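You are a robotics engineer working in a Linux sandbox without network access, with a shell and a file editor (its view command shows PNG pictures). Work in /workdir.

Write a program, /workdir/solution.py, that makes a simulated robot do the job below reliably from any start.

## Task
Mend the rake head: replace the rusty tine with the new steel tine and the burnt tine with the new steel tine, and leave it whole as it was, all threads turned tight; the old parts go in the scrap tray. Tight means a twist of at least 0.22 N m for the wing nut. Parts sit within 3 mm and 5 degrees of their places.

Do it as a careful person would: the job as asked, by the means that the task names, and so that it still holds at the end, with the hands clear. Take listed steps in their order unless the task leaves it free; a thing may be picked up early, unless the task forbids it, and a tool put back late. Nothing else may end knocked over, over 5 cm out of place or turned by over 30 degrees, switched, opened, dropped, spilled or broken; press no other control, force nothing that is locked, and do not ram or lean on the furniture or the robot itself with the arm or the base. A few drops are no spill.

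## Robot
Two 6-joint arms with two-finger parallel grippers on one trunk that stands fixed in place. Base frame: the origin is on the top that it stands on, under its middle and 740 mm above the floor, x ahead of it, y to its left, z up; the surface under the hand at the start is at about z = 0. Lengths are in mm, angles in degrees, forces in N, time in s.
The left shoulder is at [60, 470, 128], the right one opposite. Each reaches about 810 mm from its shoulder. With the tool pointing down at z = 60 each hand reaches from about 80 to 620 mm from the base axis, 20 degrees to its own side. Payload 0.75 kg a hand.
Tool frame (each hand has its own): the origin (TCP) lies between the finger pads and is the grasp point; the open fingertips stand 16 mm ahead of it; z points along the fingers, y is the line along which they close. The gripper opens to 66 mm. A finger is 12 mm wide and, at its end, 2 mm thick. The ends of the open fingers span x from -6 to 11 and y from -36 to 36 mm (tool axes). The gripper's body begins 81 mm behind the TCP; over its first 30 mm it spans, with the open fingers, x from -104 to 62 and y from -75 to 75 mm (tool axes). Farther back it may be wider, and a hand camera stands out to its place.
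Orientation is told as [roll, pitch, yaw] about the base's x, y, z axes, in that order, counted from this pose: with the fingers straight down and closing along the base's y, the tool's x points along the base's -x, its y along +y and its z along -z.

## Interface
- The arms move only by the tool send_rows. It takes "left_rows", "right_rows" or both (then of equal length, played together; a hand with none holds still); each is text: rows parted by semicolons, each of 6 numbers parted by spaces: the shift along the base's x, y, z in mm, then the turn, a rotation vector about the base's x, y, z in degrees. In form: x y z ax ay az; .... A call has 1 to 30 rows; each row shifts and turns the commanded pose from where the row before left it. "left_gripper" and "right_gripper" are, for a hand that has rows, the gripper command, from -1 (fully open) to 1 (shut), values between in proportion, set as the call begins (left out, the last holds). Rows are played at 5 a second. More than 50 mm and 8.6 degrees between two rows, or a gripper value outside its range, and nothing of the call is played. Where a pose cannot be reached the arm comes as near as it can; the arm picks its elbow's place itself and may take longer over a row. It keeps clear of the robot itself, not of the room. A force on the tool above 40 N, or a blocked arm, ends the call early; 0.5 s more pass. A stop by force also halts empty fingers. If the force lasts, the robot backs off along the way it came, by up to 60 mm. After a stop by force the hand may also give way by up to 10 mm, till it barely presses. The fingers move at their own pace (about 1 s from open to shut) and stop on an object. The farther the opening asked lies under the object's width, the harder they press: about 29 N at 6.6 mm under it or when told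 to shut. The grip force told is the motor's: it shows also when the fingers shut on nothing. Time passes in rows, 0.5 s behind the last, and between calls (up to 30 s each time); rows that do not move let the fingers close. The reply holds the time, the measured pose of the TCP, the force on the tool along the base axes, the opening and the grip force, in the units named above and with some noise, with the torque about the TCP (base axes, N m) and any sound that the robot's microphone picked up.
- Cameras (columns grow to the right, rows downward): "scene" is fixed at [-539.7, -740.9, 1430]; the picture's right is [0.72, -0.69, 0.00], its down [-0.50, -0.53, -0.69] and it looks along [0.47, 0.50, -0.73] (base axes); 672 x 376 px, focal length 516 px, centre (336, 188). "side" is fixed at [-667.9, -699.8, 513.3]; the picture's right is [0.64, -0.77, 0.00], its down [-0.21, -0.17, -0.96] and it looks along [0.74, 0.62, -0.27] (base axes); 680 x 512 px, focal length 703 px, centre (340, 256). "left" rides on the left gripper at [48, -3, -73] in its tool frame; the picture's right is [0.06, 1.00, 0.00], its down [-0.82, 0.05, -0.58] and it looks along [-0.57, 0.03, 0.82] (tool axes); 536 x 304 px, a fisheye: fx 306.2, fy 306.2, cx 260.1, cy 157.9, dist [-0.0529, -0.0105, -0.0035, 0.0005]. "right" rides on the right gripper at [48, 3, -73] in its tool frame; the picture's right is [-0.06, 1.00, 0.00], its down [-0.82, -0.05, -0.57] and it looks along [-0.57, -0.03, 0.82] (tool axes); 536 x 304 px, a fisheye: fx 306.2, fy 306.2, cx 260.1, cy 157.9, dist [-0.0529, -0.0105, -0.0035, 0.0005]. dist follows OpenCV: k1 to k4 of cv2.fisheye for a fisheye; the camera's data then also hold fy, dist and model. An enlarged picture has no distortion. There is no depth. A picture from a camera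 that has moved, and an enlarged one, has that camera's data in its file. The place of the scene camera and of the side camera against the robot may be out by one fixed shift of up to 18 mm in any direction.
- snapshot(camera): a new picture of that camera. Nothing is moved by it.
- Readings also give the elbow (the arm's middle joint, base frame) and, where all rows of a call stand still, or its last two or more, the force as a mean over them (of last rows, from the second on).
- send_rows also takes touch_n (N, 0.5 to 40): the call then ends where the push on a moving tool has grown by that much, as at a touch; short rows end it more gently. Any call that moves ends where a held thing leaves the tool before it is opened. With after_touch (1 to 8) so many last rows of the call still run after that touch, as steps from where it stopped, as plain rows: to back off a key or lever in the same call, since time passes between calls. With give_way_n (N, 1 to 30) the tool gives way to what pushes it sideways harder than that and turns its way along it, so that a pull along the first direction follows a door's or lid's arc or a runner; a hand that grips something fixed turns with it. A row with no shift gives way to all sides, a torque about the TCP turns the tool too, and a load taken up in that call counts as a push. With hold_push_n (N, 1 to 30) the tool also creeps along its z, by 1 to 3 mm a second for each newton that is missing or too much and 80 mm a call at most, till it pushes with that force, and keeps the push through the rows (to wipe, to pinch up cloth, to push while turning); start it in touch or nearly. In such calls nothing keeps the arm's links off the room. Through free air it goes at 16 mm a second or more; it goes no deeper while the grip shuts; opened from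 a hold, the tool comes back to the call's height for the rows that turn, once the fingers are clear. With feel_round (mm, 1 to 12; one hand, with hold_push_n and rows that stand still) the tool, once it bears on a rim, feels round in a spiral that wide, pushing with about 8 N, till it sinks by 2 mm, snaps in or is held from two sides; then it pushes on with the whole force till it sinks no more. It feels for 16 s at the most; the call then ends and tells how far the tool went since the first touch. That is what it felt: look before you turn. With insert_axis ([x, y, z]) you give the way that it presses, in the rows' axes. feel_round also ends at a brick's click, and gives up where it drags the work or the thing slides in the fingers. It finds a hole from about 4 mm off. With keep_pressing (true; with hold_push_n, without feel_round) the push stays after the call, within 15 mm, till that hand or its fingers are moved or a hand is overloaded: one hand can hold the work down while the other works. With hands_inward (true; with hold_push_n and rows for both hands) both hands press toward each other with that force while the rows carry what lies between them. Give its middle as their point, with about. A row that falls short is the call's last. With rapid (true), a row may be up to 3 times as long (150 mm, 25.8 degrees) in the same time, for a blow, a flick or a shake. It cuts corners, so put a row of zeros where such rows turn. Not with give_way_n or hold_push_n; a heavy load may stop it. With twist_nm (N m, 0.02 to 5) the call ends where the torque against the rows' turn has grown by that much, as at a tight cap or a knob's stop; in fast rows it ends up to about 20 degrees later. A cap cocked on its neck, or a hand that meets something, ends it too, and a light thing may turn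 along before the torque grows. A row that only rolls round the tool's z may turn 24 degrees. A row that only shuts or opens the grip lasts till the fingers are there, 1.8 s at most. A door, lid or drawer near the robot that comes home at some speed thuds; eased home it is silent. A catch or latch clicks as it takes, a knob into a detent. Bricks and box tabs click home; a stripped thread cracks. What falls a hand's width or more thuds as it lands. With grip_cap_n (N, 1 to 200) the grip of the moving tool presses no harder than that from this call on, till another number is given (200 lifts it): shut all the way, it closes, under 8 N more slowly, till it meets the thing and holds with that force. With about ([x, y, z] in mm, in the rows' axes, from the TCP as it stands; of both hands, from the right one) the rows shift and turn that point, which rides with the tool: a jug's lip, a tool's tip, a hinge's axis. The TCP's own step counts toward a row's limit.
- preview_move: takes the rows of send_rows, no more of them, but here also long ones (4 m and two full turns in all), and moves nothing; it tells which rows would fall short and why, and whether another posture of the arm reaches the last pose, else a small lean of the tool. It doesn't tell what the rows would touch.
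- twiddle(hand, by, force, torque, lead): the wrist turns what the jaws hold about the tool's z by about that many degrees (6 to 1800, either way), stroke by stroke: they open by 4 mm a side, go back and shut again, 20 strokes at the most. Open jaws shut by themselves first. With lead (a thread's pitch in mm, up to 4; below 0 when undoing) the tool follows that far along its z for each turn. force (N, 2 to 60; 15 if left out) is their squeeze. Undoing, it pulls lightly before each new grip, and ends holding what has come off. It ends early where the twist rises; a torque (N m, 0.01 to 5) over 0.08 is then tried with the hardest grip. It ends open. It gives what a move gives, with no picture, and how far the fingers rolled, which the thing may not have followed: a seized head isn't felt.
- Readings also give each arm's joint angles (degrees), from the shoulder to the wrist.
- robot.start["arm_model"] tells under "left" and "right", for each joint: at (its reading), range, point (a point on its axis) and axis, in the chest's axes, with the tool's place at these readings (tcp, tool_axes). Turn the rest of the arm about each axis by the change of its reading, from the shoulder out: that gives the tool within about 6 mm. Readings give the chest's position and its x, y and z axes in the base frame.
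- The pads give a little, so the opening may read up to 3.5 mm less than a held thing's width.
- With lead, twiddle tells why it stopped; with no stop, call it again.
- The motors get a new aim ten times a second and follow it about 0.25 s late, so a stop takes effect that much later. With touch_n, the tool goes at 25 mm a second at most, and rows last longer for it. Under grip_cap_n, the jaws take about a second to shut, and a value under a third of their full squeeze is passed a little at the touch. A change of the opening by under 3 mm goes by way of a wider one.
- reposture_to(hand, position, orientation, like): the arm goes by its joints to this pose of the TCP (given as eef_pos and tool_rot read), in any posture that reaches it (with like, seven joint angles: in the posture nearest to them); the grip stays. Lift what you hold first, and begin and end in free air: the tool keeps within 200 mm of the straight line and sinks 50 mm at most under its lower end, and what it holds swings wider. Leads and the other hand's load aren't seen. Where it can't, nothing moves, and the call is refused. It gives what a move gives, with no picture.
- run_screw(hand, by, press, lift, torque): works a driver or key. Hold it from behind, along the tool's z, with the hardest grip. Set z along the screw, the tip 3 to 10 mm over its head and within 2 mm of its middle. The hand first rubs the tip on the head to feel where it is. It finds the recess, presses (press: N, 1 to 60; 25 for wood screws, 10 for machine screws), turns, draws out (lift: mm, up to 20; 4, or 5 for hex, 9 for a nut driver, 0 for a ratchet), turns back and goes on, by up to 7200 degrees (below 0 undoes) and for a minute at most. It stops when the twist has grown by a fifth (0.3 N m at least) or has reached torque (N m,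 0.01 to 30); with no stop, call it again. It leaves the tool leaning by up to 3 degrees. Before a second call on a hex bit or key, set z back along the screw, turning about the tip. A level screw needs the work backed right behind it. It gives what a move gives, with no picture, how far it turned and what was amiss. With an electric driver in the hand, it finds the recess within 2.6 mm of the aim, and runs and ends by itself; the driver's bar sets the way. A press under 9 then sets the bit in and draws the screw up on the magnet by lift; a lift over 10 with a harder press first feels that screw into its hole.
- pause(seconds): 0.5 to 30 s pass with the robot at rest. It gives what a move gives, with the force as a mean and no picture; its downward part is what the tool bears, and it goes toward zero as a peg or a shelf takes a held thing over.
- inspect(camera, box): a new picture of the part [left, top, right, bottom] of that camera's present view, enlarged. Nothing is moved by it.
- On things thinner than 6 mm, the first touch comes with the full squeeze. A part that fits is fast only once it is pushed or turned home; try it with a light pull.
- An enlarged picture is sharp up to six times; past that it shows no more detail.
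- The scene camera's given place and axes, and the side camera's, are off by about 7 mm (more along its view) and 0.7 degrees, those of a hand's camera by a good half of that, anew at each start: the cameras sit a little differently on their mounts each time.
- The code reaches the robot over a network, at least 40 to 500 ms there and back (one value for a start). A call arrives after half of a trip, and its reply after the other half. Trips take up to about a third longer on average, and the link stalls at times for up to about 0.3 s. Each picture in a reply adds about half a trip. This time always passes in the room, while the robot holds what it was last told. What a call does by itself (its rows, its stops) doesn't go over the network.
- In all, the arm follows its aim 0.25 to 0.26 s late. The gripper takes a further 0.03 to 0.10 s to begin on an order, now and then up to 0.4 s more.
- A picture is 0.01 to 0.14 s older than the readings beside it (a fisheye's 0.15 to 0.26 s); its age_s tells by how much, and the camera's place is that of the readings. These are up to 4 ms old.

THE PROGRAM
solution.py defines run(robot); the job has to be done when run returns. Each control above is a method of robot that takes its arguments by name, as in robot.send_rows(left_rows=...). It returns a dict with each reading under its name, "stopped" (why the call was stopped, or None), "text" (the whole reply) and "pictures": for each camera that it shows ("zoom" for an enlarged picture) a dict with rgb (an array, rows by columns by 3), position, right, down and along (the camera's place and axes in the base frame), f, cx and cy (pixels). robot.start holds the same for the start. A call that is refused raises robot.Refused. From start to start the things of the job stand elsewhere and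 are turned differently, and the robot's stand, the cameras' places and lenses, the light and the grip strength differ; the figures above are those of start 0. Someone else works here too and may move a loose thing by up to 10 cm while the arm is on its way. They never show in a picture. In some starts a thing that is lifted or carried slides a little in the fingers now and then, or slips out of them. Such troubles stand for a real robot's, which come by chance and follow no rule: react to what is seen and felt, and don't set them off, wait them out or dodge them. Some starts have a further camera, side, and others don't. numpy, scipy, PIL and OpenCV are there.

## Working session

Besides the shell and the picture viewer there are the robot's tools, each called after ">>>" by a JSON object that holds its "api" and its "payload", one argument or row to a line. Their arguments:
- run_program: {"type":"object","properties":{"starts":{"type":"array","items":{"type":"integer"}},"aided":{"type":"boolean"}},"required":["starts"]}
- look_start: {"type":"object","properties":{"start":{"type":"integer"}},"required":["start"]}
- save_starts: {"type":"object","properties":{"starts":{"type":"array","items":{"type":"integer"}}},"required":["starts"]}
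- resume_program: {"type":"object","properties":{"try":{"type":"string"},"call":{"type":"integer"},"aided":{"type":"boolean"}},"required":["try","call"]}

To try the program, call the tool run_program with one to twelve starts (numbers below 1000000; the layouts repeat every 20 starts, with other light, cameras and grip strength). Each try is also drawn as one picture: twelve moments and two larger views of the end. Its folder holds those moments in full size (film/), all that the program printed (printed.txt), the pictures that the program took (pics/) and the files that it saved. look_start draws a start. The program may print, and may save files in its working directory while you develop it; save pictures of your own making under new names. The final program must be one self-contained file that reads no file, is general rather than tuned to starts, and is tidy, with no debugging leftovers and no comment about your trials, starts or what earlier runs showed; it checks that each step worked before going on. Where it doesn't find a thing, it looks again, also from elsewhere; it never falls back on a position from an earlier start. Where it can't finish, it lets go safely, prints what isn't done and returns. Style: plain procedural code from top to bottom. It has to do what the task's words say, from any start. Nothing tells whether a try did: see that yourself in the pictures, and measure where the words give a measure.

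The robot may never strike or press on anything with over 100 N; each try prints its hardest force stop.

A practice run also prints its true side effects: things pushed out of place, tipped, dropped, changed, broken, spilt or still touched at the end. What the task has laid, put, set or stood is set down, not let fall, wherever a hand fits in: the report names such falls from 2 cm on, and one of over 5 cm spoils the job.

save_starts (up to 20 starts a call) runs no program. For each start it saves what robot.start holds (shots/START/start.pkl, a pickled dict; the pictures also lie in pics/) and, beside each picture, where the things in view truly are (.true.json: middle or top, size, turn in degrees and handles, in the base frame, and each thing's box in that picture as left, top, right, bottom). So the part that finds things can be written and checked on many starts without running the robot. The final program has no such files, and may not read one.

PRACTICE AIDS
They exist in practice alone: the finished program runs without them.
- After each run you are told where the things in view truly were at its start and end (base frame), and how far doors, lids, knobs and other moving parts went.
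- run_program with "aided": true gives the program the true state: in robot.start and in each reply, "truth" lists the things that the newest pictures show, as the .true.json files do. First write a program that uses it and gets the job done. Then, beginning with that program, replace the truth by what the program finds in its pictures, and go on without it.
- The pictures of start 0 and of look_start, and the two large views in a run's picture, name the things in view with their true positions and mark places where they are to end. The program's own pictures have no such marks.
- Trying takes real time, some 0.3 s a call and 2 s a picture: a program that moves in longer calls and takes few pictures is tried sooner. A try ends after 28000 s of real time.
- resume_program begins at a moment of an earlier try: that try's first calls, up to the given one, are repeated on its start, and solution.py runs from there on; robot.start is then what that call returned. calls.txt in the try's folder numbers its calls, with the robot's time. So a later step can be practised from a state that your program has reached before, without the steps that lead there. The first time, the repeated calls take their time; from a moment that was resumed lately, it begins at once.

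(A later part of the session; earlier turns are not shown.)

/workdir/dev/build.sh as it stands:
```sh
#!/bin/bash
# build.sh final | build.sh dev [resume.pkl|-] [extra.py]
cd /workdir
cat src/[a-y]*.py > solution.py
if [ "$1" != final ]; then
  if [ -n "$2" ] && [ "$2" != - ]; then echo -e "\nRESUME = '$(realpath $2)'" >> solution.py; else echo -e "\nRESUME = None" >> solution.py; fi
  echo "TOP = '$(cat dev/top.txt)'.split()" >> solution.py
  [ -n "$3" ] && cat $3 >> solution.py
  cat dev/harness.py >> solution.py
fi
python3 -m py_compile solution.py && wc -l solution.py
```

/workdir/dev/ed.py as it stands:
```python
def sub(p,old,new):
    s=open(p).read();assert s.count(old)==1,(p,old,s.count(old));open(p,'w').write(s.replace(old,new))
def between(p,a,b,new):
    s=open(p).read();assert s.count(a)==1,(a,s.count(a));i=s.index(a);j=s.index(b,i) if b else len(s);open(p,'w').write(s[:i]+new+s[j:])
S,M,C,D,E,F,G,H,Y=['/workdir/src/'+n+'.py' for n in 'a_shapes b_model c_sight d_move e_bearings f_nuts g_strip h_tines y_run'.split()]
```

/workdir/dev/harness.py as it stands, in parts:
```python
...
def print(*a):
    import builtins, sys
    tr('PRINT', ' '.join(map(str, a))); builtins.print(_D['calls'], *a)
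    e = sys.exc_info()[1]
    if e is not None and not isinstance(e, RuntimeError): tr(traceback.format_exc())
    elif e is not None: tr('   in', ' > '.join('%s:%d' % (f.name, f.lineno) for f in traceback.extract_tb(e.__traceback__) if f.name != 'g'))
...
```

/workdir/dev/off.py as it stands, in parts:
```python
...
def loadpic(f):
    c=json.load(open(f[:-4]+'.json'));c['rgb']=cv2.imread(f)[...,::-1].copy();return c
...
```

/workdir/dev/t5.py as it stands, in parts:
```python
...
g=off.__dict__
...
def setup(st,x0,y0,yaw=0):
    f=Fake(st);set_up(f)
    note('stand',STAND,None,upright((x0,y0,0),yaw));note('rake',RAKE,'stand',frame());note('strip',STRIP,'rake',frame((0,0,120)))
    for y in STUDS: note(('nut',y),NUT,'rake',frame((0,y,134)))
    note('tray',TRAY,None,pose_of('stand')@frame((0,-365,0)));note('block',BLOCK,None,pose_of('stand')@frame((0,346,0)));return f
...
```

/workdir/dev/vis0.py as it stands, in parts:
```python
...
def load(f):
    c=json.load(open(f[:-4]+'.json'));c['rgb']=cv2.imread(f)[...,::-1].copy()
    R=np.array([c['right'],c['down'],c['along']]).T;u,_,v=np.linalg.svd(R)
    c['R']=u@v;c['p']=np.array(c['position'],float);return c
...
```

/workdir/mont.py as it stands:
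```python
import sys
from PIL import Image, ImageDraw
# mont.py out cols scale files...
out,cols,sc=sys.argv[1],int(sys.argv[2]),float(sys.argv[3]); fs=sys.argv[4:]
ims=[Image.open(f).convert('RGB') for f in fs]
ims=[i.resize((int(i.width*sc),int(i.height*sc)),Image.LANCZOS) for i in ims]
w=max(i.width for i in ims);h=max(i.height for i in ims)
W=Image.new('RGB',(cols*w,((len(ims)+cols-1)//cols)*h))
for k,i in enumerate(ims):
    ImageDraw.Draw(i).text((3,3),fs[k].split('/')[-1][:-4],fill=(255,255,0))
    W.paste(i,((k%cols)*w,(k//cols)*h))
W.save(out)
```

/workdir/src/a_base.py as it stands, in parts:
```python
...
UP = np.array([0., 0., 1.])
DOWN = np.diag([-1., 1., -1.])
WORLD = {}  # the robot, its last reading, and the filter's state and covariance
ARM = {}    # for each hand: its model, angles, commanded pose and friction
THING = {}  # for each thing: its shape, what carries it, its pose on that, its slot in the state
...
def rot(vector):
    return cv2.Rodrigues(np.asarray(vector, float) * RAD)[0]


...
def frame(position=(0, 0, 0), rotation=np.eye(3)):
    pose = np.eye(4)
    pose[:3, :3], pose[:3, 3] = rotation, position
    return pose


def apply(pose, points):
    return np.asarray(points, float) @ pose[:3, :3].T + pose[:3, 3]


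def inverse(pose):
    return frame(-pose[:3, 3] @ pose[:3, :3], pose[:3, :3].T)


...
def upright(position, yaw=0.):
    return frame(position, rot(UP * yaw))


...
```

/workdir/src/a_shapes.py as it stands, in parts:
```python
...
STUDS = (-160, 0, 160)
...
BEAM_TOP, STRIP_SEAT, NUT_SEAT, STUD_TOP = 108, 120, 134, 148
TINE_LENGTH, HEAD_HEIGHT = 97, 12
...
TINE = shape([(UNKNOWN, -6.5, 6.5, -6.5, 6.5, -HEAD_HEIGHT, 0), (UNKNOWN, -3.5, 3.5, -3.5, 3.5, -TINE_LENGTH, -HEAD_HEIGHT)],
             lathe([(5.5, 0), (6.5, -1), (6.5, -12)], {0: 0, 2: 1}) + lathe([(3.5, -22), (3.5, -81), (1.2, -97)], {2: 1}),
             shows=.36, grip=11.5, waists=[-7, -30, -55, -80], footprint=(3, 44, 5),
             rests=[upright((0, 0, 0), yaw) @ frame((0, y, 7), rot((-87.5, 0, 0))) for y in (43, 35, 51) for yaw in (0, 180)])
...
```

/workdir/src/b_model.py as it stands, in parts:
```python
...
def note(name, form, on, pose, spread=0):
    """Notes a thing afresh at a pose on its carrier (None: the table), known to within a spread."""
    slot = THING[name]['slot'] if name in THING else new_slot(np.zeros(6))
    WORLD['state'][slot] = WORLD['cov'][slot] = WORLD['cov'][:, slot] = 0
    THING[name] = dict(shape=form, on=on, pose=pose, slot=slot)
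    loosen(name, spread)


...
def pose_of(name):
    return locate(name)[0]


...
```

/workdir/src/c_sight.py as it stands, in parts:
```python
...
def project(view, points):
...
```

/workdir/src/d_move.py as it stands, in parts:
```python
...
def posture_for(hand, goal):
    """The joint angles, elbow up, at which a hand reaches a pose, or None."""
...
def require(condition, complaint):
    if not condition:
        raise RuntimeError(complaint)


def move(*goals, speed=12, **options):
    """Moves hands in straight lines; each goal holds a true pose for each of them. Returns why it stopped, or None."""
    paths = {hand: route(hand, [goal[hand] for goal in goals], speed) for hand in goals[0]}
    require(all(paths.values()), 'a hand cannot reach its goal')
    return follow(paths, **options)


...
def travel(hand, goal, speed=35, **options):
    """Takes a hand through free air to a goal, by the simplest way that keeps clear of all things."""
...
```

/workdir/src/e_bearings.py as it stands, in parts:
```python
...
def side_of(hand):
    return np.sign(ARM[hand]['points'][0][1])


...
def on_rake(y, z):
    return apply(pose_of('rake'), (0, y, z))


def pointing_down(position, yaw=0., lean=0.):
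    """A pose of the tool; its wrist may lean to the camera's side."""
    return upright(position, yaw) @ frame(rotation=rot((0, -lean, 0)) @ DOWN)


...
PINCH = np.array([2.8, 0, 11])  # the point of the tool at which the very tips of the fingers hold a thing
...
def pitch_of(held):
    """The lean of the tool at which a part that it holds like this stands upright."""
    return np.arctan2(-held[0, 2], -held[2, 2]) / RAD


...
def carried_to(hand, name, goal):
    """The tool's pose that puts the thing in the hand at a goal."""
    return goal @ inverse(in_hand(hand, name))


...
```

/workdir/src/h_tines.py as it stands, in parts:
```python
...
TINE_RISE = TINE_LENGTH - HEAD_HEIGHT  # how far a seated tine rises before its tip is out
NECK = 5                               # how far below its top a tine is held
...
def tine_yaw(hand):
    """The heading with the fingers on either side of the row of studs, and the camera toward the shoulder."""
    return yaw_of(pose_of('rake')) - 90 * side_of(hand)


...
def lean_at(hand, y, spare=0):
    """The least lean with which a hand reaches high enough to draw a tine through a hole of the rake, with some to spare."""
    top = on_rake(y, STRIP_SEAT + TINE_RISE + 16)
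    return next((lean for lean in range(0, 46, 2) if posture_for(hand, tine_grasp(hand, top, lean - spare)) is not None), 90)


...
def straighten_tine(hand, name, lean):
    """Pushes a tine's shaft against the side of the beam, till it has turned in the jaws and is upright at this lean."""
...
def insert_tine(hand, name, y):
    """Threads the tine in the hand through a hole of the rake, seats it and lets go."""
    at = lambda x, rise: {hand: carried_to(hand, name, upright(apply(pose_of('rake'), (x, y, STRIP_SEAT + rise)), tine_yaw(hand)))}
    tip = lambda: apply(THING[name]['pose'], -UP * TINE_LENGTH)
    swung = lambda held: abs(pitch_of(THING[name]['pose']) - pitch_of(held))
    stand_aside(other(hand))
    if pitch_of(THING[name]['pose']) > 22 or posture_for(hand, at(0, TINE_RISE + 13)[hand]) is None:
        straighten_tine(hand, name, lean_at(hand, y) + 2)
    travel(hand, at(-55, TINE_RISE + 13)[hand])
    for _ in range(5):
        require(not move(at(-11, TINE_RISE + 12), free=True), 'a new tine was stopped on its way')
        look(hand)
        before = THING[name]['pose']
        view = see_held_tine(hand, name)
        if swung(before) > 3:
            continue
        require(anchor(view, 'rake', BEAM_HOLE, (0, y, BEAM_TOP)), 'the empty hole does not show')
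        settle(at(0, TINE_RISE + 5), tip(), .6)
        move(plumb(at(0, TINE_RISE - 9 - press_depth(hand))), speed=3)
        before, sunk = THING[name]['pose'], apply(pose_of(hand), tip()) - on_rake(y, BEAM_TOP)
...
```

>>> {"api": "run_program", "payload": {
  "starts": [286,290,292,297]
}}

```text
start 286: the program ran to its end; ended at 954 s after 478 calls; force stops 0; side effects: none; picture: runs/030_start286/film.png
truly, at the start (base frame, mm): steel tine middle [260.0, 230.0, 72.0], turned -90.0 degrees; steel tine middle [260.0, 190.0, 72.0], turned -90.0 degrees; steel tine middle [260.0, 150.0, 72.0], turned -90.0 degrees; steel tine middle [260.0, 110.0, 72.0], turned -90.0 degrees; steel tine middle [260.0, 70.0, 72.0], turned -90.0 degrees; steel tine middle [236.0, 424.0, 79.0], turned -106.0 degrees; steel tine middle [260.0, -10.0, 72.0], turned -90.0 degrees; steel tine middle [236.0, 368.0, 79.0], turned -90.0 degrees; steel tine middle [260.0, -90.0, 72.0], turned -90.0 degrees; keeper strip middle [260.0, 50.0, 127.0], turned -90.0 degrees; wing nut middle [260.0, 210.0, 144.0], turned -90.0 degrees; wing nut middle [260.0, 50.0, 144.0], turned -90.0 degrees; wing nut middle [260.0, -110.0, 144.0], turned -90.0 degrees; rusty tine middle [260.0, 30.0, 72.0], turned -90.0 degrees; burnt tine middle [260.0, -50.0, 72.0], turned -90.0 degrees; scrap tray top [260.0, -315.0, 4.0], turned -90.0 degrees
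truly, at the end (base frame, mm): steel tine middle [260.0, 229.0, 72.0], turned -90.0 degrees; steel tine middle [260.0, 189.0, 72.0], turned -90.0 degrees; steel tine middle [260.0, 149.0, 72.0], turned -90.0 degrees; steel tine middle [260.0, 109.0, 72.0], turned -90.0 degrees; steel tine middle [260.0, 69.0, 72.0], turned -90.0 degrees; steel tine middle [260.0, 29.0, 72.0], turned -104.0 degrees; steel tine middle [260.0, -11.0, 72.0], turned -90.0 degrees; steel tine middle [87.0, 131.0, 5.0], turned -90.0 degrees; steel tine middle [260.0, -91.0, 72.0], turned -90.0 degrees; steel tine middle [260.0, -131.0, 72.0], turned -90.0 degrees; keeper strip middle [135.0, 2.0, 7.0], turned -90.0 degrees; wing nut middle [73.0, 249.0, 11.0], turned -177.0 degrees; wing nut middle [61.0, 170.0, 11.0], turned -179.0 degrees; wing nut middle [59.0, -163.0, 11.0], turned 151.0 degrees; rusty tine middle [284.0, -327.0, 9.0], turned -90.0 degrees; burnt tine middle [242.0, -321.0, 9.0], turned -91.0 degrees
trouble: the empty hole does not show
trouble: the empty hole does not show
trouble: the empty hole does not show
trouble: the empty hole does not show
trouble: the empty hole does not show
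trouble: the empty hole does not show
trouble: the empty hole does not show
trouble: the empty hole does not show
trouble: the empty hole does not show
trouble: the empty hole does not show
Not done: replacing the burnt tine, putting the keeper strip back, tightening the wing nuts.

start 290: the program ran to its end; ended at 1979 s after 849 calls; force stops 0; side effects: none; picture: runs/030_start290/film.png
truly, at the start (base frame, mm): steel tine middle [310.0, 280.0, 72.0], turned -90.0 degrees; steel tine middle [310.0, 240.0, 72.0], turned -90.0 degrees; steel tine middle [310.0, 200.0, 72.0], turned -90.0 degrees; steel tine middle [310.0, 160.0, 72.0], turned -90.0 degrees; steel tine middle [310.0, 120.0, 72.0], turned -90.0 degrees; steel tine middle [286.0, 474.0, 79.0], turned -90.0 degrees; steel tine middle [310.0, 40.0, 72.0], turned -90.0 degrees; steel tine middle [286.0, 418.0, 79.0], turned -90.0 degrees; steel tine middle [310.0, -40.0, 72.0], turned -90.0 degrees; keeper strip middle [310.0, 100.0, 127.0], turned -90.0 degrees; wing nut middle [310.0, 260.0, 144.0], turned -90.0 degrees; wing nut middle [310.0, 100.0, 144.0], turned -90.0 degrees; wing nut middle [310.0, -60.0, 144.0], turned -90.0 degrees; rusty tine middle [310.0, 80.0, 72.0], turned -90.0 degrees; burnt tine middle [310.0, 0.0, 72.0], turned -90.0 degrees; scrap tray top [310.0, -265.0, 4.0], turned -90.0 degrees
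truly, at the end (base frame, mm): steel tine middle [310.0, 280.0, 72.0], turned -89.0 degrees; steel tine middle [310.0, 240.0, 72.0], turned -89.0 degrees; steel tine middle [310.0, 200.0, 72.0], turned -89.0 degrees; steel tine middle [310.0, 160.0, 72.0], turned -90.0 degrees; steel tine middle [310.0, 120.0, 72.0], turned -90.0 degrees; steel tine middle [310.0, 80.0, 71.0], turned -90.0 degrees; steel tine middle [310.0, 40.0, 72.0], turned -90.0 degrees; steel tine middle [309.0, 0.0, 71.0], turned -90.0 degrees; steel tine middle [310.0, -40.0, 71.0], turned -90.0 degrees; steel tine middle [310.0, -80.0, 71.0], turned -90.0 degrees; keeper strip middle [310.0, 101.0, 127.0], turned -90.0 degrees; wing nut middle [310.0, 260.0, 145.0], turned -16.0 degrees; wing nut middle [310.0, 100.0, 144.0], turned -67.0 degrees; wing nut middle [310.0, -60.0, 144.0], turned -173.0 degrees; rusty tine middle [335.0, -271.0, 9.0], turned -90.0 degrees; burnt tine middle [295.0, -268.0, 9.0], turned -89.0 degrees
trouble: a wing nut does not go onto its stud
The rake head is mended.

start 292: the program ran to its end; ended at 1709 s after 831 calls; force stops 0; side effects: none; picture: runs/030_start292/film.png
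truly, at the start (base frame, mm): steel tine middle [310.0, 120.0, 72.0], turned -90.0 degrees; steel tine middle [286.0, 474.0, 79.0], turned -90.0 degrees; steel tine middle [310.0, 40.0, 72.0], turned -90.0 degrees; steel tine middle [286.0, 418.0, 79.0], turned -90.0 degrees; steel tine middle [310.0, -40.0, 72.0], turned -90.0 degrees; keeper strip middle [310.0, 100.0, 127.0], turned -90.0 degrees; wing nut middle [310.0, 260.0, 144.0], turned -90.0 degrees; wing nut middle [310.0, 100.0, 144.0], turned -90.0 degrees; wing nut middle [310.0, -60.0, 144.0], turned -90.0 degrees; burnt tine middle [310.0, 0.0, 72.0], turned -90.0 degrees; scrap tray top [310.0, -265.0, 4.0], turned -90.0 degrees; rake beam middle [375.0, 100.0, 114.0], turned -90.0 degrees; scrap tray middle [310.0, -265.0, 15.0], turned -90.0 degrees
truly, at the end (base frame, mm): steel tine middle [310.0, 120.0, 72.0], turned -90.0 degrees; steel tine middle [310.0, 1.0, 71.0], turned -91.0 degrees; steel tine middle [310.0, 41.0, 72.0], turned -89.0 degrees; steel tine middle [310.0, -39.0, 72.0], turned -90.0 degrees; steel tine middle [310.0, -79.0, 72.0], turned -90.0 degrees; keeper strip middle [310.0, 101.0, 127.0], turned -90.0 degrees; wing nut middle [310.0, 261.0, 144.0], turned -40.0 degrees; wing nut middle [310.0, 101.0, 144.0], turned -65.0 degrees; wing nut middle [310.0, -59.0, 144.0], turned -177.0 degrees; rusty tine middle [334.0, -270.0, 9.0], turned -90.0 degrees; burnt tine middle [293.0, -268.0, 9.0], turned -124.0 degrees; scrap tray top [310.0, -265.0, 4.0], turned -90.0 degrees; scrap tray middle [310.0, -265.0, 15.0], turned -90.0 degrees; rake beam middle [375.0, 101.0, 114.0], turned -90.0 degrees; leaflet middle [625.0, 453.0, 133.0], turned -105.0 degrees
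trouble: the scrap tray is not where it was
The rake head is mended.

start 297: the program ran to its end; ended at 2075 s after 881 calls; force stops 0; side effects: none; picture: runs/030_start297/film.png
truly, at the start (base frame, mm): steel tine middle [260.0, 240.0, 72.0], turned -90.0 degrees; steel tine middle [260.0, 200.0, 72.0], turned -90.0 degrees; steel tine middle [260.0, 160.0, 72.0], turned -90.0 degrees; steel tine middle [260.0, 120.0, 72.0], turned -90.0 degrees; steel tine middle [236.0, 474.0, 79.0], turned -90.0 degrees; steel tine middle [260.0, 40.0, 72.0], turned -90.0 degrees; steel tine middle [236.0, 418.0, 79.0], turned -90.0 degrees; steel tine middle [260.0, -40.0, 72.0], turned -90.0 degrees; steel tine middle [260.0, -80.0, 72.0], turned -90.0 degrees; keeper strip middle [260.0, 100.0, 127.0], turned -90.0 degrees; wing nut middle [260.0, 260.0, 144.0], turned -90.0 degrees; wing nut middle [260.0, 100.0, 144.0], turned -90.0 degrees; wing nut middle [260.0, -60.0, 144.0], turned -90.0 degrees; rusty tine middle [260.0, 80.0, 72.0], turned -90.0 degrees; burnt tine middle [260.0, 0.0, 72.0], turned -90.0 degrees; scrap tray top [260.0, -265.0, 4.0], turned -90.0 degrees
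truly, at the end (base frame, mm): steel tine middle [261.0, 241.0, 72.0], turned -90.0 degrees; steel tine middle [261.0, 201.0, 72.0], turned -90.0 degrees; steel tine middle [261.0, 161.0, 72.0], turned -90.0 degrees; steel tine middle [261.0, 121.0, 72.0], turned -90.0 degrees; steel tine middle [260.0, 0.0, 71.0], turned -91.0 degrees; steel tine middle [260.0, 41.0, 72.0], turned -89.0 degrees; steel tine middle [261.0, 80.0, 72.0], turned -90.0 degrees; steel tine middle [260.0, -39.0, 72.0], turned -90.0 degrees; steel tine middle [260.0, -79.0, 72.0], turned -90.0 degrees; keeper strip middle [261.0, 101.0, 127.0], turned -90.0 degrees; wing nut middle [261.0, 261.0, 144.0], turned -81.0 degrees; wing nut middle [260.0, 101.0, 144.0], turned -90.0 degrees; wing nut middle [260.0, -59.0, 144.0], turned -162.0 degrees; rusty tine middle [289.0, -273.0, 9.0], turned -90.0 degrees; burnt tine middle [242.0, -268.0, 9.0], turned -91.0 degrees; scrap tray top [260.0, -265.0, 4.0], turned -90.0 degrees
trouble: a hand cannot reach its goal
trouble: a new tine does not go into its hole
trouble: a wing nut does not go onto its stud
The rake head is mended.
```

```bash
cd /workdir; python3 - <<'E'
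import json,glob,numpy as np
np.set_printoptions(suppress=True,precision=1,linewidth=200)
for f in sorted(glob.glob('/workdir/runs/030_start286/pics/*.json'))[-40:]:
    c=json.load(open(f));print(f.split('/')[-1],np.array(c['position']),np.round(c['along'],2).tolist())
E
P=runs/030_start286/pics; python3 mont.py pics/a.png 3 1 $(ls $P/*zoom.png | tail -15 | sed -n '1p;2p;3p;4p;5p;8p'); grep -n "def anchor" -A22 src/c_sight.py; grep -n "def spot" -A22 src/c_sight.py;  grep -n "def pinpoint" -B32 -A45 src/c_sight.py
```

```text
356_zoom.json [260.2  70.3 263.8] [0.04, -0.56, -0.83]
362_left.json [261.9  70.6 238.6] [0.05, -0.58, -0.82]
365_right.json [ 157.7 -311.   361.4] [0.6, -0.14, -0.79]
367_right.json [250.2 -91.3 239.8] [0.13, 0.54, -0.83]
372_right.json [256.  -93.5 215.5] [0.14, 0.54, -0.83]
385_zoom.json [182.2 -91.9 296.2] [0.16, 0.56, -0.81]
387_right.json [ 243.9 -414.   241.3] [0.11, 0.51, -0.85]
388_zoom.json [ 243.9 -413.9  240.6] [0.11, 0.51, -0.85]
397_right.json [ 174.5 -313.7  271.5] [0.61, -0.14, -0.78]
400_left.json [193.9 401.5 310.3] [0.59, 0.03, -0.81]
402_left.json [241.6 428.  240.6] [-0.02, -0.7, -0.71]
404_left.json [242.  425.9 212.6] [-0.02, -0.71, -0.71]
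411_left.json [243.    8.2 282.4] [0.02, -0.71, -0.7]
412_zoom.json [243.1   8.1 282.4] [0.02, -0.71, -0.7]
415_left.json [248.4  11.8 273. ] [0.02, -0.77, -0.64]
416_zoom.json [248.5  12.  273. ] [0.02, -0.77, -0.64]
424_zoom.json [258.2  14.8 264.9] [0.03, -0.8, -0.59]
427_left.json [249.5  16.8 273.4] [0.03, -0.8, -0.6]
428_zoom.json [249.4  16.8 273.5] [0.03, -0.8, -0.6]
436_left.json [247.5  18.6 277.6] [0.02, -0.8, -0.6]
437_zoom.json [247.7  18.2 277.5] [0.02, -0.8, -0.6]
446_left.json [247.4  17.  278.7] [0.02, -0.8, -0.6]
447_zoom.json [247.5  16.9 278.8] [0.02, -0.8, -0.6]
455_left.json [246.9  16.5 277.9] [0.02, -0.8, -0.6]
456_zoom.json [247.   16.4 278.1] [0.02, -0.8, -0.6]
464_left.json [247.8  17.9 277.2] [0.02, -0.8, -0.6]
465_zoom.json [247.9  17.8 277.3] [0.02, -0.8, -0.6]
474_left.json [248.   17.5 276.7] [0.02, -0.8, -0.6]
475_zoom.json [248.   17.6 276.7] [0.02, -0.8, -0.6]
483_left.json [248.1  17.2 277.7] [0.02, -0.8, -0.6]
484_zoom.json [248.2  17.1 277.7] [0.02, -0.8, -0.6]
492_left.json [247.5  16.4 277.8] [0.02, -0.8, -0.6]
493_zoom.json [247.6  16.3 277.9] [0.02, -0.8, -0.6]
502_left.json [247.   17.5 277.5] [0.02, -0.8, -0.6]
503_zoom.json [247.1  17.3 277.5] [0.02, -0.8, -0.6]
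511_left.json [248.4  17.2 278.3] [0.01, -0.8, -0.6]
512_zoom.json [248.6  17.1 278.3] [0.01, -0.8, -0.6]
519_left.json [ 91.5 188.7 227.7] [0.02, -0.57, -0.82]
520_zoom.json [ 91.4 188.9 227.7] [0.02, -0.57, -0.82]
529_left.json [ 30.6 118.9 271.4] [0.62, -0.01, -0.79]
273:def anchor(view, name, form, point, floor=-1):
274-    """Spots a stud, a hole or a head at a point of a thing and tells the filter; returns whether it shows."""
275-    pose = spot(view, form, [pose_of(name) @ frame(point)], [2.5, 2.5, 0, 0, 0, 0], floor)
276-    if pose is not None:
277-        confirm(view, name, point, pose[:3, 3])
278-    return pose is not None
279-
280-
281-def look(hand, needed=()):
282-    """Takes a picture and fits the wooden parts and the open fingers; view['good'] tells if the needed ones showed."""
283-    view, names = take(hand), [name for name in solids() if len(THING[name]['shape']['edges'])]
284-    view['good'] = fit(view, names + [hand + ' fingers'] * (not gripping(hand)), needed)
285-    return view
286-
287-
288-# ---------------------------------------------------------------- finding things from afar
289-
290-def colour_map(view, colour):
291-    """1 where a picture has the colour, -1 where it has another, 0 where it is too dark or the fingers hide it."""
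292-    rgb = cv2.GaussianBlur(view['rgb'], None, 1)
293-    nearest = norm(chroma(rgb)[:, :, None] - CHROMA).argmin(-1)
294-    same = np.isin(nearest, {BROWN: [TAN, BROWN], RED: [RED, PINK]}.get(colour, colour))
295-    return np.where(rgb.max(-1) < 45, 0, 2 * same - 1).astype(np.float32) * beside_fingers(view)
245:def spot(view, form, guesses, spread, floor=-1, enough=.52):
246-    """The pose at which a picture shows a small part, sought from one guess after another; or None."""
247-    score, pose = form['shows'], None
248-    for guess in guesses:
249-        score, pose = max((score, pose), pinpoint(view, form, guess, spread, floor), key=lambda trial: trial[0])
250-        if score > enough:
251-            break
252-    return None if pose is None else unsunk(view, form, pose)
253-
254-
255-def see(view, name, guesses, spread, floor=-1, enough=.52):
256-    """Spots a part and notes it where it shows, on the same carrier; returns whether it does."""
257-    pose = spot(view, THING[name]['shape'], guesses, spread, floor, enough)
258-    if pose is not None:
259-        put(name, THING[name]['on'], pose)
260-    return pose is not None
261-
262-
263-def confirm(view, name, point, seen, depth=np.inf):
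264-    """Tells the filter where a point of a thing shows: well across the line of sight, to within a depth along it."""
265-    pose, effect = locate(name)
266-    axes = np.linalg.svd([seen - view['pose'][:3, 3]])[2]
267-    error = axes @ (seen - apply(pose, point))
172-                spread = np.sqrt(((slopes @ WORLD['cov']) * slopes).sum(1).clip(0))
173-                reach = 3 + narrowing * np.minimum(3 * spread, 45)
174-                seen, found = match_edges(view, pixels, tangent, normal, change, reach)
175-                matches[name] = local, normal, seen, found, reach
176-        for softness in (2, 3, 4, 6) if matches else ():
177-            parts = []
178-            for name, (local, normal, seen, found, reach) in matches.items():
179-                pixels, slopes, scale = linearise(view, name, local, normal)
180-                error, noise = ((seen - pixels) * normal).sum(1), np.hypot(.4, .15 * scale)
181-                width = np.maximum(reach / softness, 2 * noise)
182-                parts.append((slopes, error, found / (1 + (error / width) ** 2) ** 2 / (.4 * noise * width)))
183-                share[name] = np.mean(found & (np.abs(error) < 2 * noise))
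184-            slopes, errors, weights = (np.concatenate(part) for part in zip(*parts))
185-            WORLD['state'] = prior + gain(slopes, weights) @ (errors + slopes @ (WORLD['state'] - prior))
186-    view.update(share=share, matches=matches)
187-    good = bool(matches) and all(name in matches and share[name] > .45 for name in needed)
188-    if good:
189-        learn(slopes, 0 * errors, weights / 12)
190-    else:
191-        WORLD['state'] = prior
192-    view['pose'] = pose_of(view['hand'] + ' camera')
193-    return good
194-
195-
196-def beside_fingers(view):
197-    """1 where a picture is clear of the hand's own fingers, else 0."""
198-    grid = np.stack(np.meshgrid(*[np.arange(1.5, size, 4) for size in view['size']]), -1)
199-    reach, colour, _ = cast([solids()[view['hand'] + ' fingers']], view['pose'][:3, 3], rays(view, grid.reshape(-1, 2)))
200-    clear = ((colour != UNKNOWN) | (reach > 150)).reshape(grid.shape[:2]).astype(np.float32)
201-    return cv2.resize(cv2.erode(clear, np.ones((3, 3))), view['size'].tolist())
202-
203-
204:def pinpoint(view, form, start, spread, floor):
205-    """How well a small part's contour meets a picture, and at which pose within a spread round a start.
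206-
207-    Whatever of it is below the floor is taken as hidden.
208-    """
209-    contour, spread = form['contour'], np.array(spread, float)
210-    eye, draw = view['pose'][:3, 3], np.random.default_rng(0)
211-    scale = view['f'] / norm(start[:3, 3] - eye)
212-    clear = 1 if gripping(view['hand']) else beside_fingers(view)[..., None]
213-    mean, width, shown = np.zeros(6), np.eye(6), 0.
214-    for blur in np.geomspace(.55 * scale, 1, 7).clip(1):
215-        image = features(cv2.GaussianBlur(view['rgb'], None, blur))
216-        slopes = [cv2.Sobel(image, -1, *way) * clear * blur / 8 for way in ((1, 0), (0, 1))]
217-        pose = start @ frame((mean * spread)[:3], rot((mean * spread)[3:]))
218-        points = apply(pose, contour[:, :3])
219-        facing = (contour[:, 6:9] @ pose[:3, :3].T * unit(eye - points)).sum(1)
220-        pixels = project(view, points)
221-        tangent = project(view, points + contour[:, 3:6] @ pose[:3, :3].T / 2) - pixels
222-        keep = (facing > contour[:, 9]) & (facing < contour[:, 10]) & (points[:, 2] > floor)
223-        keep &= (pixels > 2).all(1) & (pixels < view['size'] - 3).all(1)
224-        if keep.sum() < 12:
225-            return 0., start
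226-        weight, (tx, ty) = norm(tangent[keep]), unit(tangent[keep]).T[..., None]
227-        trials = mean + draw.normal(size=(1200, 6)) @ width.T
228-        turns = Rotation.from_rotvec((trials * spread)[:, 3:], degrees=True).as_matrix()
229-        places = project(view, apply(start, contour[keep, :3] @ turns.swapaxes(1, 2) + (trials * spread)[:, None, :3]))
230-        gx, gy = (sample(slope, places) for slope in slopes)
231-        strength = (norm(gx * ty - gy * tx) - norm(gx * tx + gy * ty)).clip(0)
232-        scores = strength / (strength + .04) @ weight / weight.sum()
233-        best = np.argsort(.002 * (trials ** 2).sum(1) - scores)[:40]
234-        width = np.linalg.cholesky(1.2 * np.cov(trials[best].T) + .1 * width @ width.T)
235-        mean, shown = trials[best].mean(0), scores[best].mean()
236-    return shown, start @ frame((mean * spread)[:3], rot((mean * spread)[3:]))
237-
238-
239-def unsunk(view, form, pose):
240-    """A part's pose, drawn toward the eye if it would else be sunk in the table."""
241-    sight = view['pose'][:3, 3] - pose[:3, 3]
242-    return frame(sight / sight[2] * max(0, -1 - lowest(form, pose))) @ pose
243-
244-
245-def spot(view, form, guesses, spread, floor=-1, enough=.52):
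246-    """The pose at which a picture shows a small part, sought from one guess after another; or None."""
247-    score, pose = form['shows'], None
248-    for guess in guesses:
249-        score, pose = max((score, pose), pinpoint(view, form, guess, spread, floor), key=lambda trial: trial[0])
```

View /workdir/pics/a.png

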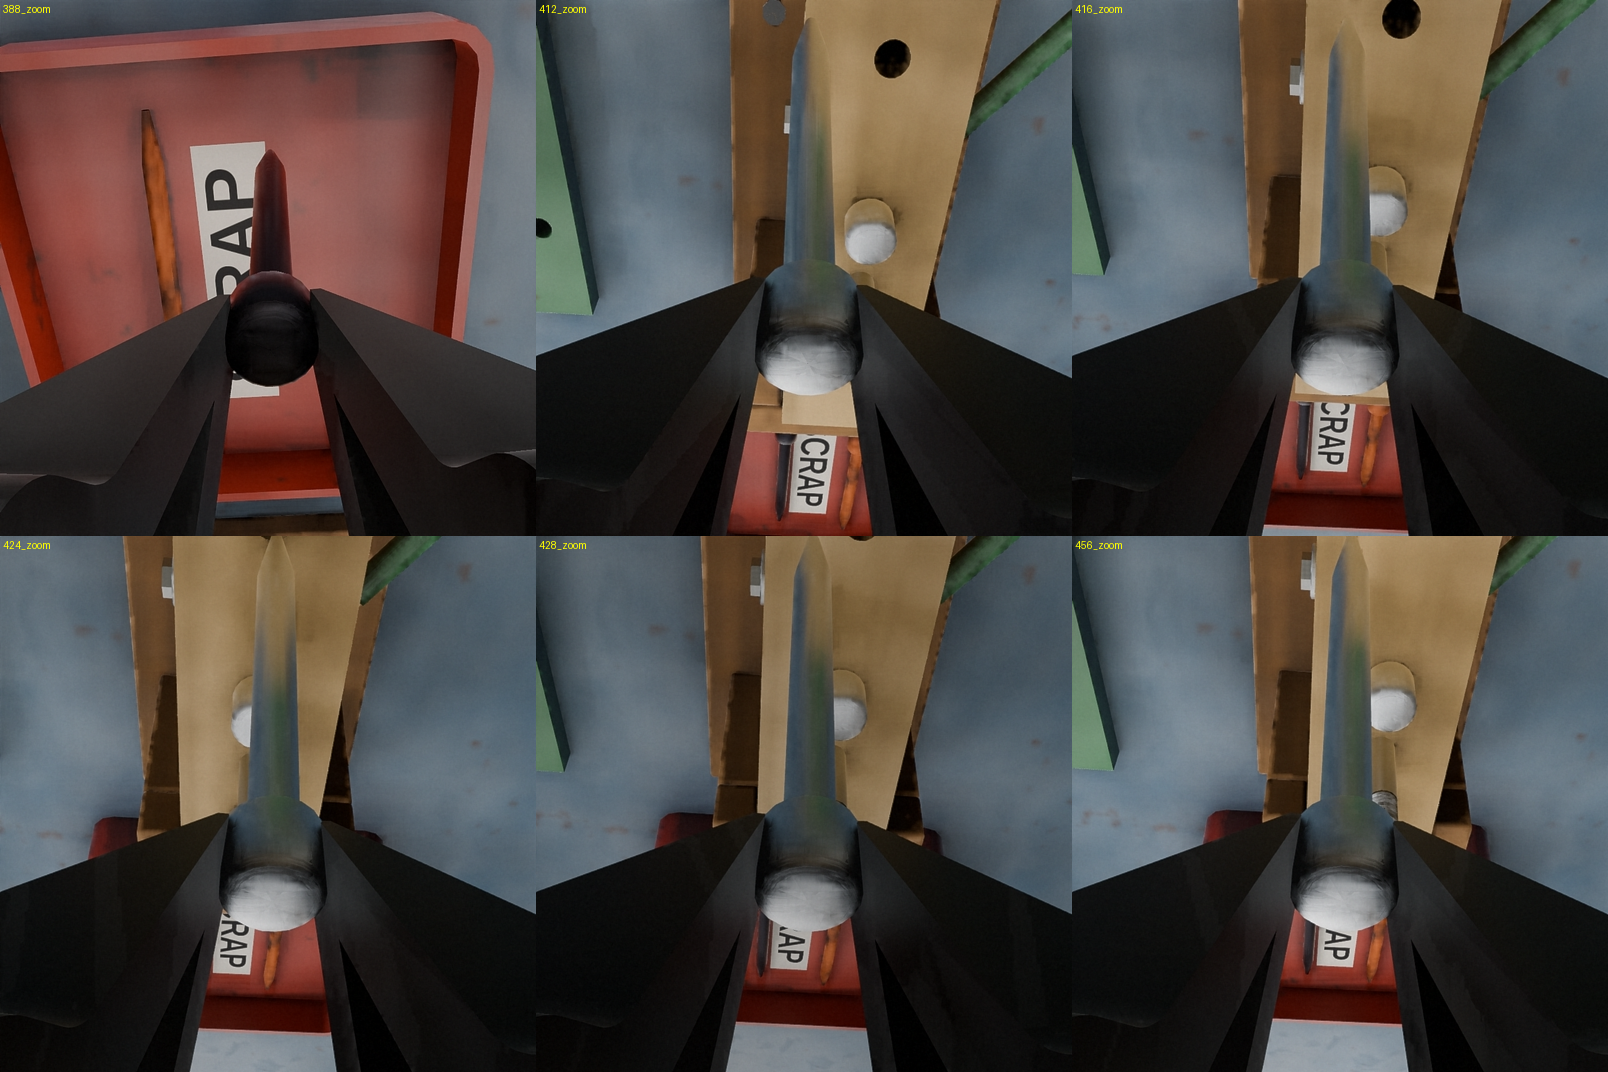

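```bash
cd /workdir; grep -n "^def take" -A22 src/c_sight.py; P=runs/030_start286/pics; python3 mont.py pics/b.png 2 1.4 $P/411_left.png $P/415_left.png $P/427_left.png $P/455_left.png; cat $P/427_left.json $P/428_zoom.json; grep -h "held.*pitch" runs/02[5-7]_*/trace.txt | awk '{print int($NF/2)*2}' | sort -n | uniq -c | tr '\n' ' '; grep -c straighten_tine runs/0[12]*/trace.txt | grep -v ':0'
```

```text
53:def take(hand, around=None, width=170):
54-    """A new picture from a hand: the whole view, or so many pixels round a point, enlarged."""
55-    if around is None:
56-        return view_of(hand, WORLD['robot'].snapshot(camera=hand)['pictures'][hand])
57-    lens = dict(ARM[hand]['lens'], pose=pose_of(hand + ' camera'))
58-    corner = np.clip(project(lens, around) - width / 2, 0, lens['size'] - width).astype(int).tolist()
59-    box = corner + [corner[0] + width, corner[1] + width]
60-    return view_of(hand, WORLD['robot'].inspect(camera=hand, box=box)['pictures']['zoom'])
61-
62-
63-# ---------------------------------------------------------------- fitting the shapes to their edges
64-
65-def solids(leave_out=()):
66-    """The boxes of the things, each lot with the transform that leads into its frame."""
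67-    return {name: (inverse(pose_of(name)), thing['shape']['boxes'])
68-            for name, thing in THING.items() if len(thing['shape']['boxes']) and name not in leave_out and 'lost' not in thing}
69-
70-
71-def cast(bodies, origin, directions):
72-    """How far each ray goes among the bodies, the colour that it meets, and whether that faces up."""
73-    reach = np.where(directions[:, 2] < -1e-3, -origin[2] / np.minimum(directions[:, 2], -1e-3), np.inf)
74-    colour, level = np.where(reach < 900, TABLE, UNKNOWN), np.ones(len(reach), bool)
75-    for into, boxes in bodies:
{"position": [249.5, 16.8, 273.4], "right": [0.9986, -0.0052, 0.0528], "down": [-0.0454, -0.5973, 0.8007], "along": [0.0274, -0.802, -0.5967], "f": 306.2, "cx": 260.1, "cy": 157.9, "fy": 306.2, "dist": [-0.0529, -0.0105, -0.0035, 0.0005], "model": "fisheye", "age_s": 0.177}{"position": [249.4, 16.8, 273.5], "right": [0.9986, -0.0053, 0.0528], "down": [-0.0455, -0.5972, 0.8008], "along": [0.0273, -0.8021, -0.5966], "f": 694.9, "cx": 262.2, "cy": 429.3, "age_s": 0.206}      2 -20       3 -18       7 -4       3 -2     262 0      17 2       6 4       6 6       7 8       2 10       5 12       2 14       4 16       7 18       5 20       2 22       5 24 runs/022_start160/trace.txt:2
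runs/024_start146/trace.txt:1
runs/025_start202/trace.txt:1
```

View /workdir/pics/b.png

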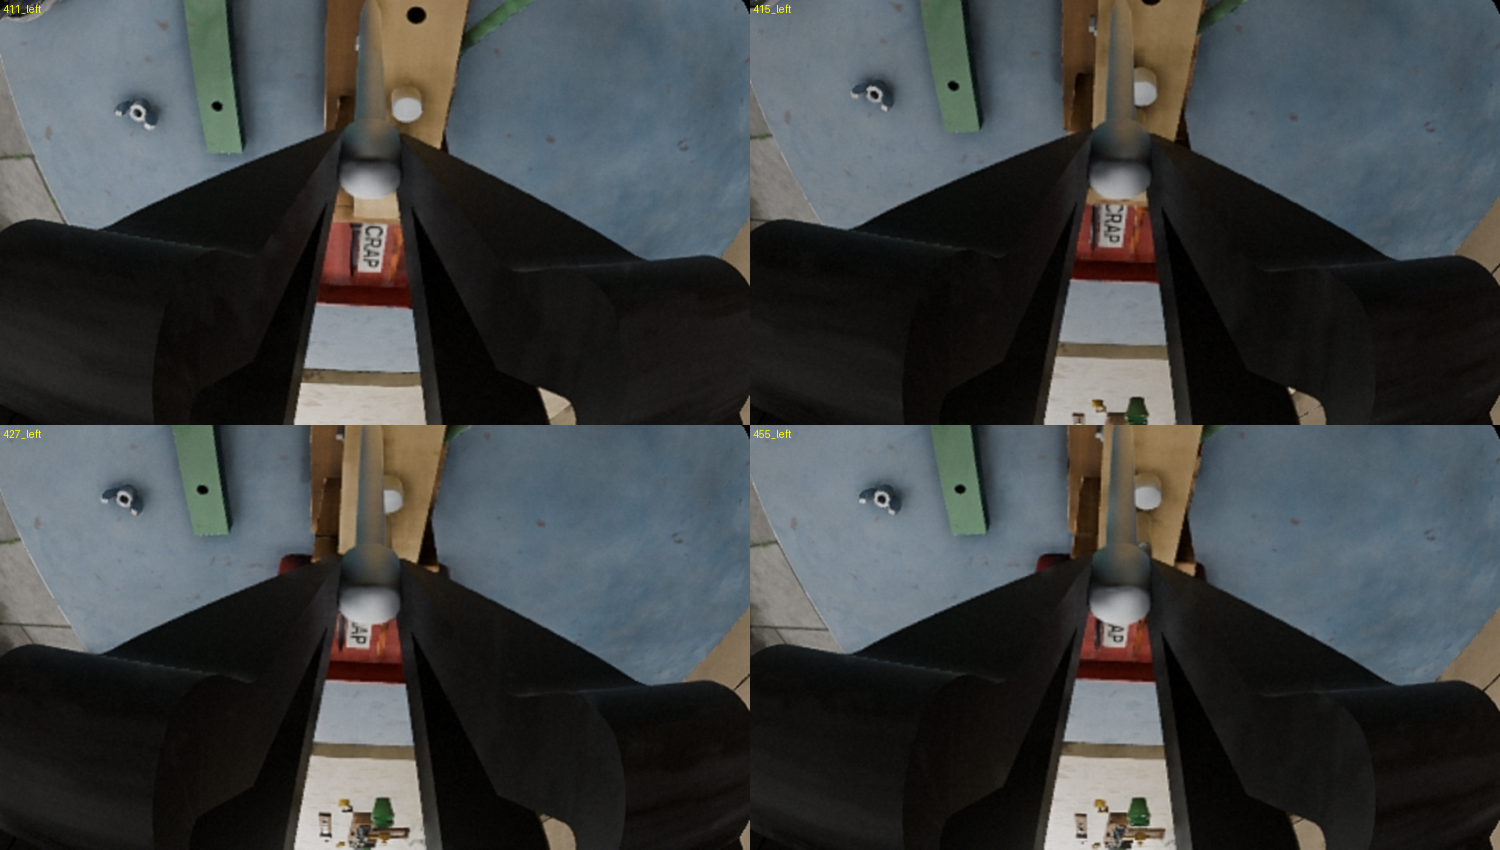

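```bash
cd /workdir; for d in 022_start160 024_start146 025_start202; do grep -A22 "straighten_tine" runs/$d/trace.txt | grep -E "straighten_tine|held.*pitch|PRINT" | cut -c1-110; grep -B8 "straighten_tine" runs/$d/trace.txt | grep "held.*pitch" | cut -c1-110 | sed 's/^/  before: /'; done; cd dev; cat > e73.py <<'E'
from ed import *
sub(H,'''    at = lambda x, rise: {hand: carried_to(hand, name, upright(apply(pose_of('rake'), (x, y, STRIP_SEAT + rise)), tine_yaw(hand)))}
''','''    head = lambda x, rise, back: apply(pose_of('rake'), (x, y + back * side_of(hand), STRIP_SEAT + rise))
    at = lambda x, rise, back=0: {hand: carried_to(hand, name, upright(head(x, rise, back), tine_yaw(hand)))}
''')
sub(H,'''    if pitch_of(THING[name]['pose']) > 22 or posture_for(hand, at(0, TINE_RISE + 13)[hand]) is None:
        straighten_tine(hand, name, lean_at(hand, y) + 2)
''','''    lean = lean_at(hand, y)
    if pitch_of(THING[name]['pose']) > np.clip(lean + 7, 17, 22) or posture_for(hand, at(0, TINE_RISE + 13)[hand]) is None:
        straighten_tine(hand, name, lean + 2)
''')
sub(H,'''        require(not move(at(-11, TINE_RISE + 12), free=True), 'a new tine was stopped on its way')
''','''        back = np.clip(1.5 * (pitch_of(THING[name]['pose']) - 8), 0, 18)  # a leaning hand sees the hole only from farther back
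        require(not move(at(-11 - back / 3, TINE_RISE + 12, back), free=True), 'a new tine was stopped on its way')
''')
E
python3 e73.py; cat > t76.py <<'E'
from t5 import *
c=loadpic('/workdir/runs/030_start286/pics/427_left.png')
for st,x0,y0,y in [(6,260,50,-100),(4,310,0,-20),(0,310,100,-100)]:
  for pitch in (10,15,18,21):
    f=setup(st,x0,y0);g['survey']();del THING['strip']
    for s in STUDS: del THING[('nut',s)]
    travel('left',pointing_down((x0-60,y0+200,260),-90))
    note('t',TINE,'left',frame(PINCH,rot((0,pitch,0))@DOWN)@frame(UP*NECK));f.r['left_gripper_width']=12;f.r['left_grasp_force']=29;WORLD['reading']=f.r
    def anc(v,n,form,p,*a):
        lens=dict(ARM['left']['lens'],pose=pose_of('left camera'))
        print(' ',x0,y0,y,'lean',lean_at('left',y),'pitch',pitch,'->',round(pitch_of(THING['t']['pose'])),'hole px',project(lens,on_rake(y,BEAM_TOP)).round(),'tip',(apply(inverse(pose_of('rake'))@pose_of('t'),-UP*TINE_LENGTH)).round());return True
    g['anchor']=anc;g['see_standing_tine']=lambda *a:True
    insert_tine('left','t',y)
E
(OMP_NUM_THREADS=1 python3 -u t5.py 3 4 > o1.txt 2>&1; OMP_NUM_THREADS=1 python3 -u t5.py 1 2 >> o1.txt 2>&1) & OMP_NUM_THREADS=1 python3 -u t76.py; wait; cat o1.txt
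```

```text
  78  straighten_tine left first new tine 2
  82     held [1.73 0.21 6.27] [ 1.25 23.69 -0.26] pitch 23.7
 148  straighten_tine left first new tine 2
 152     held [-2.54  0.28 12.49] [ 0.99 23.7  -0.14] pitch 23.7
  before:   77     held [-0.86  0.08 11.06] [ 0.2  86.99 -0.18] pitch 87.0
  before:   78    held [-0.87  0.07 11.11] [ 0.15 86.98 -0.13] pitch 87.0
  before:  147     held [-4.21  0.24 15.  ] [-0.51 83.32  0.48] pitch 83.3
  before:  148    held [-5.29  0.2  16.99] [-0.62 82.65  0.64] pitch 82.6
 149  straighten_tine left first new tine 2
 153     held [1.68 0.33 7.15] [-0.07  4.84 -0.01] pitch 4.8
  before:  148     held [-2.16  0.27 11.59] [ 0.12 86.66 -0.12] pitch 86.7
  before:  149    held [-2.18  0.24 11.63] [ 0.09 86.37 -0.1 ] pitch 86.4
 399   straighten_tine right first new tine 2
 403      held [ 1.45 -0.14  9.39] [ 0.03  5.81 -0.  ] pitch 5.8
 407     held [ 1.25 -0.25  9.97] [-0.07  5.85  0.  ] pitch 5.9
 415     held [ 0.99 -0.2  10.31] [-0.19  7.66  0.03] pitch 7.7
  260 50 -100 lean 12 pitch 10 -> 14 hole px [285.  21.] tip [-14. -91. 120.]
  260 50 -100 lean 12 pitch 15 -> 15 hole px [286.  20.] tip [-15. -90. 120.]
  260 50 -100 lean 12 pitch 18 -> 18 hole px [289.  18.] tip [-16. -85. 121.]
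  260 50 -100 lean 12 pitch 21 -> 14 hole px [285.  21.] tip [-14. -91. 120.]
  310 0 -20 lean 10 pitch 10 -> 10 hole px [282.  21.] tip [-12. -17. 120.]
  310 0 -20 lean 10 pitch 15 -> 15 hole px [286.  17.] tip [-14. -10. 120.]
  310 0 -20 lean 10 pitch 18 -> 12 hole px [284.  20.] tip [-13. -14. 119.]
  310 0 -20 lean 10 pitch 21 -> 12 hole px [284.  20.] tip [-13. -14. 119.]
  310 100 -100 lean 6 pitch 10 -> 10 hole px [281.  20.] tip [-12. -97. 120.]
  310 100 -100 lean 6 pitch 15 -> 15 hole px [286.  18.] tip [-15. -90. 120.]
  310 100 -100 lean 6 pitch 18 -> 8 hole px [280.  22.] tip [ -11. -100.  120.]
  310 100 -100 lean 6 pitch 21 -> 8 hole px [280.  22.] tip [ -11. -100.  120.]
260 50
The rake head is mended.
ok 404 2718 24 [[60.0, -160.0], [60.0, 170.0], [75.0, 245.0]]
310 0
The rake head is mended.
ok 419 2799 25 [[120.0, -235.0], [105.0, 155.0], [120.0, 245.0]]
```

```bash
cd /workdir; dev/build.sh final; rm -rf src_bak31; cp -r src src_bak31; grep -n -E "open\(|pickle|imwrite|truth|RESUME" solution.py; md5sum solution.py
```

```text
2369 solution.py
a5ee794ba97904e9d7295bef39def44e  solution.py
```

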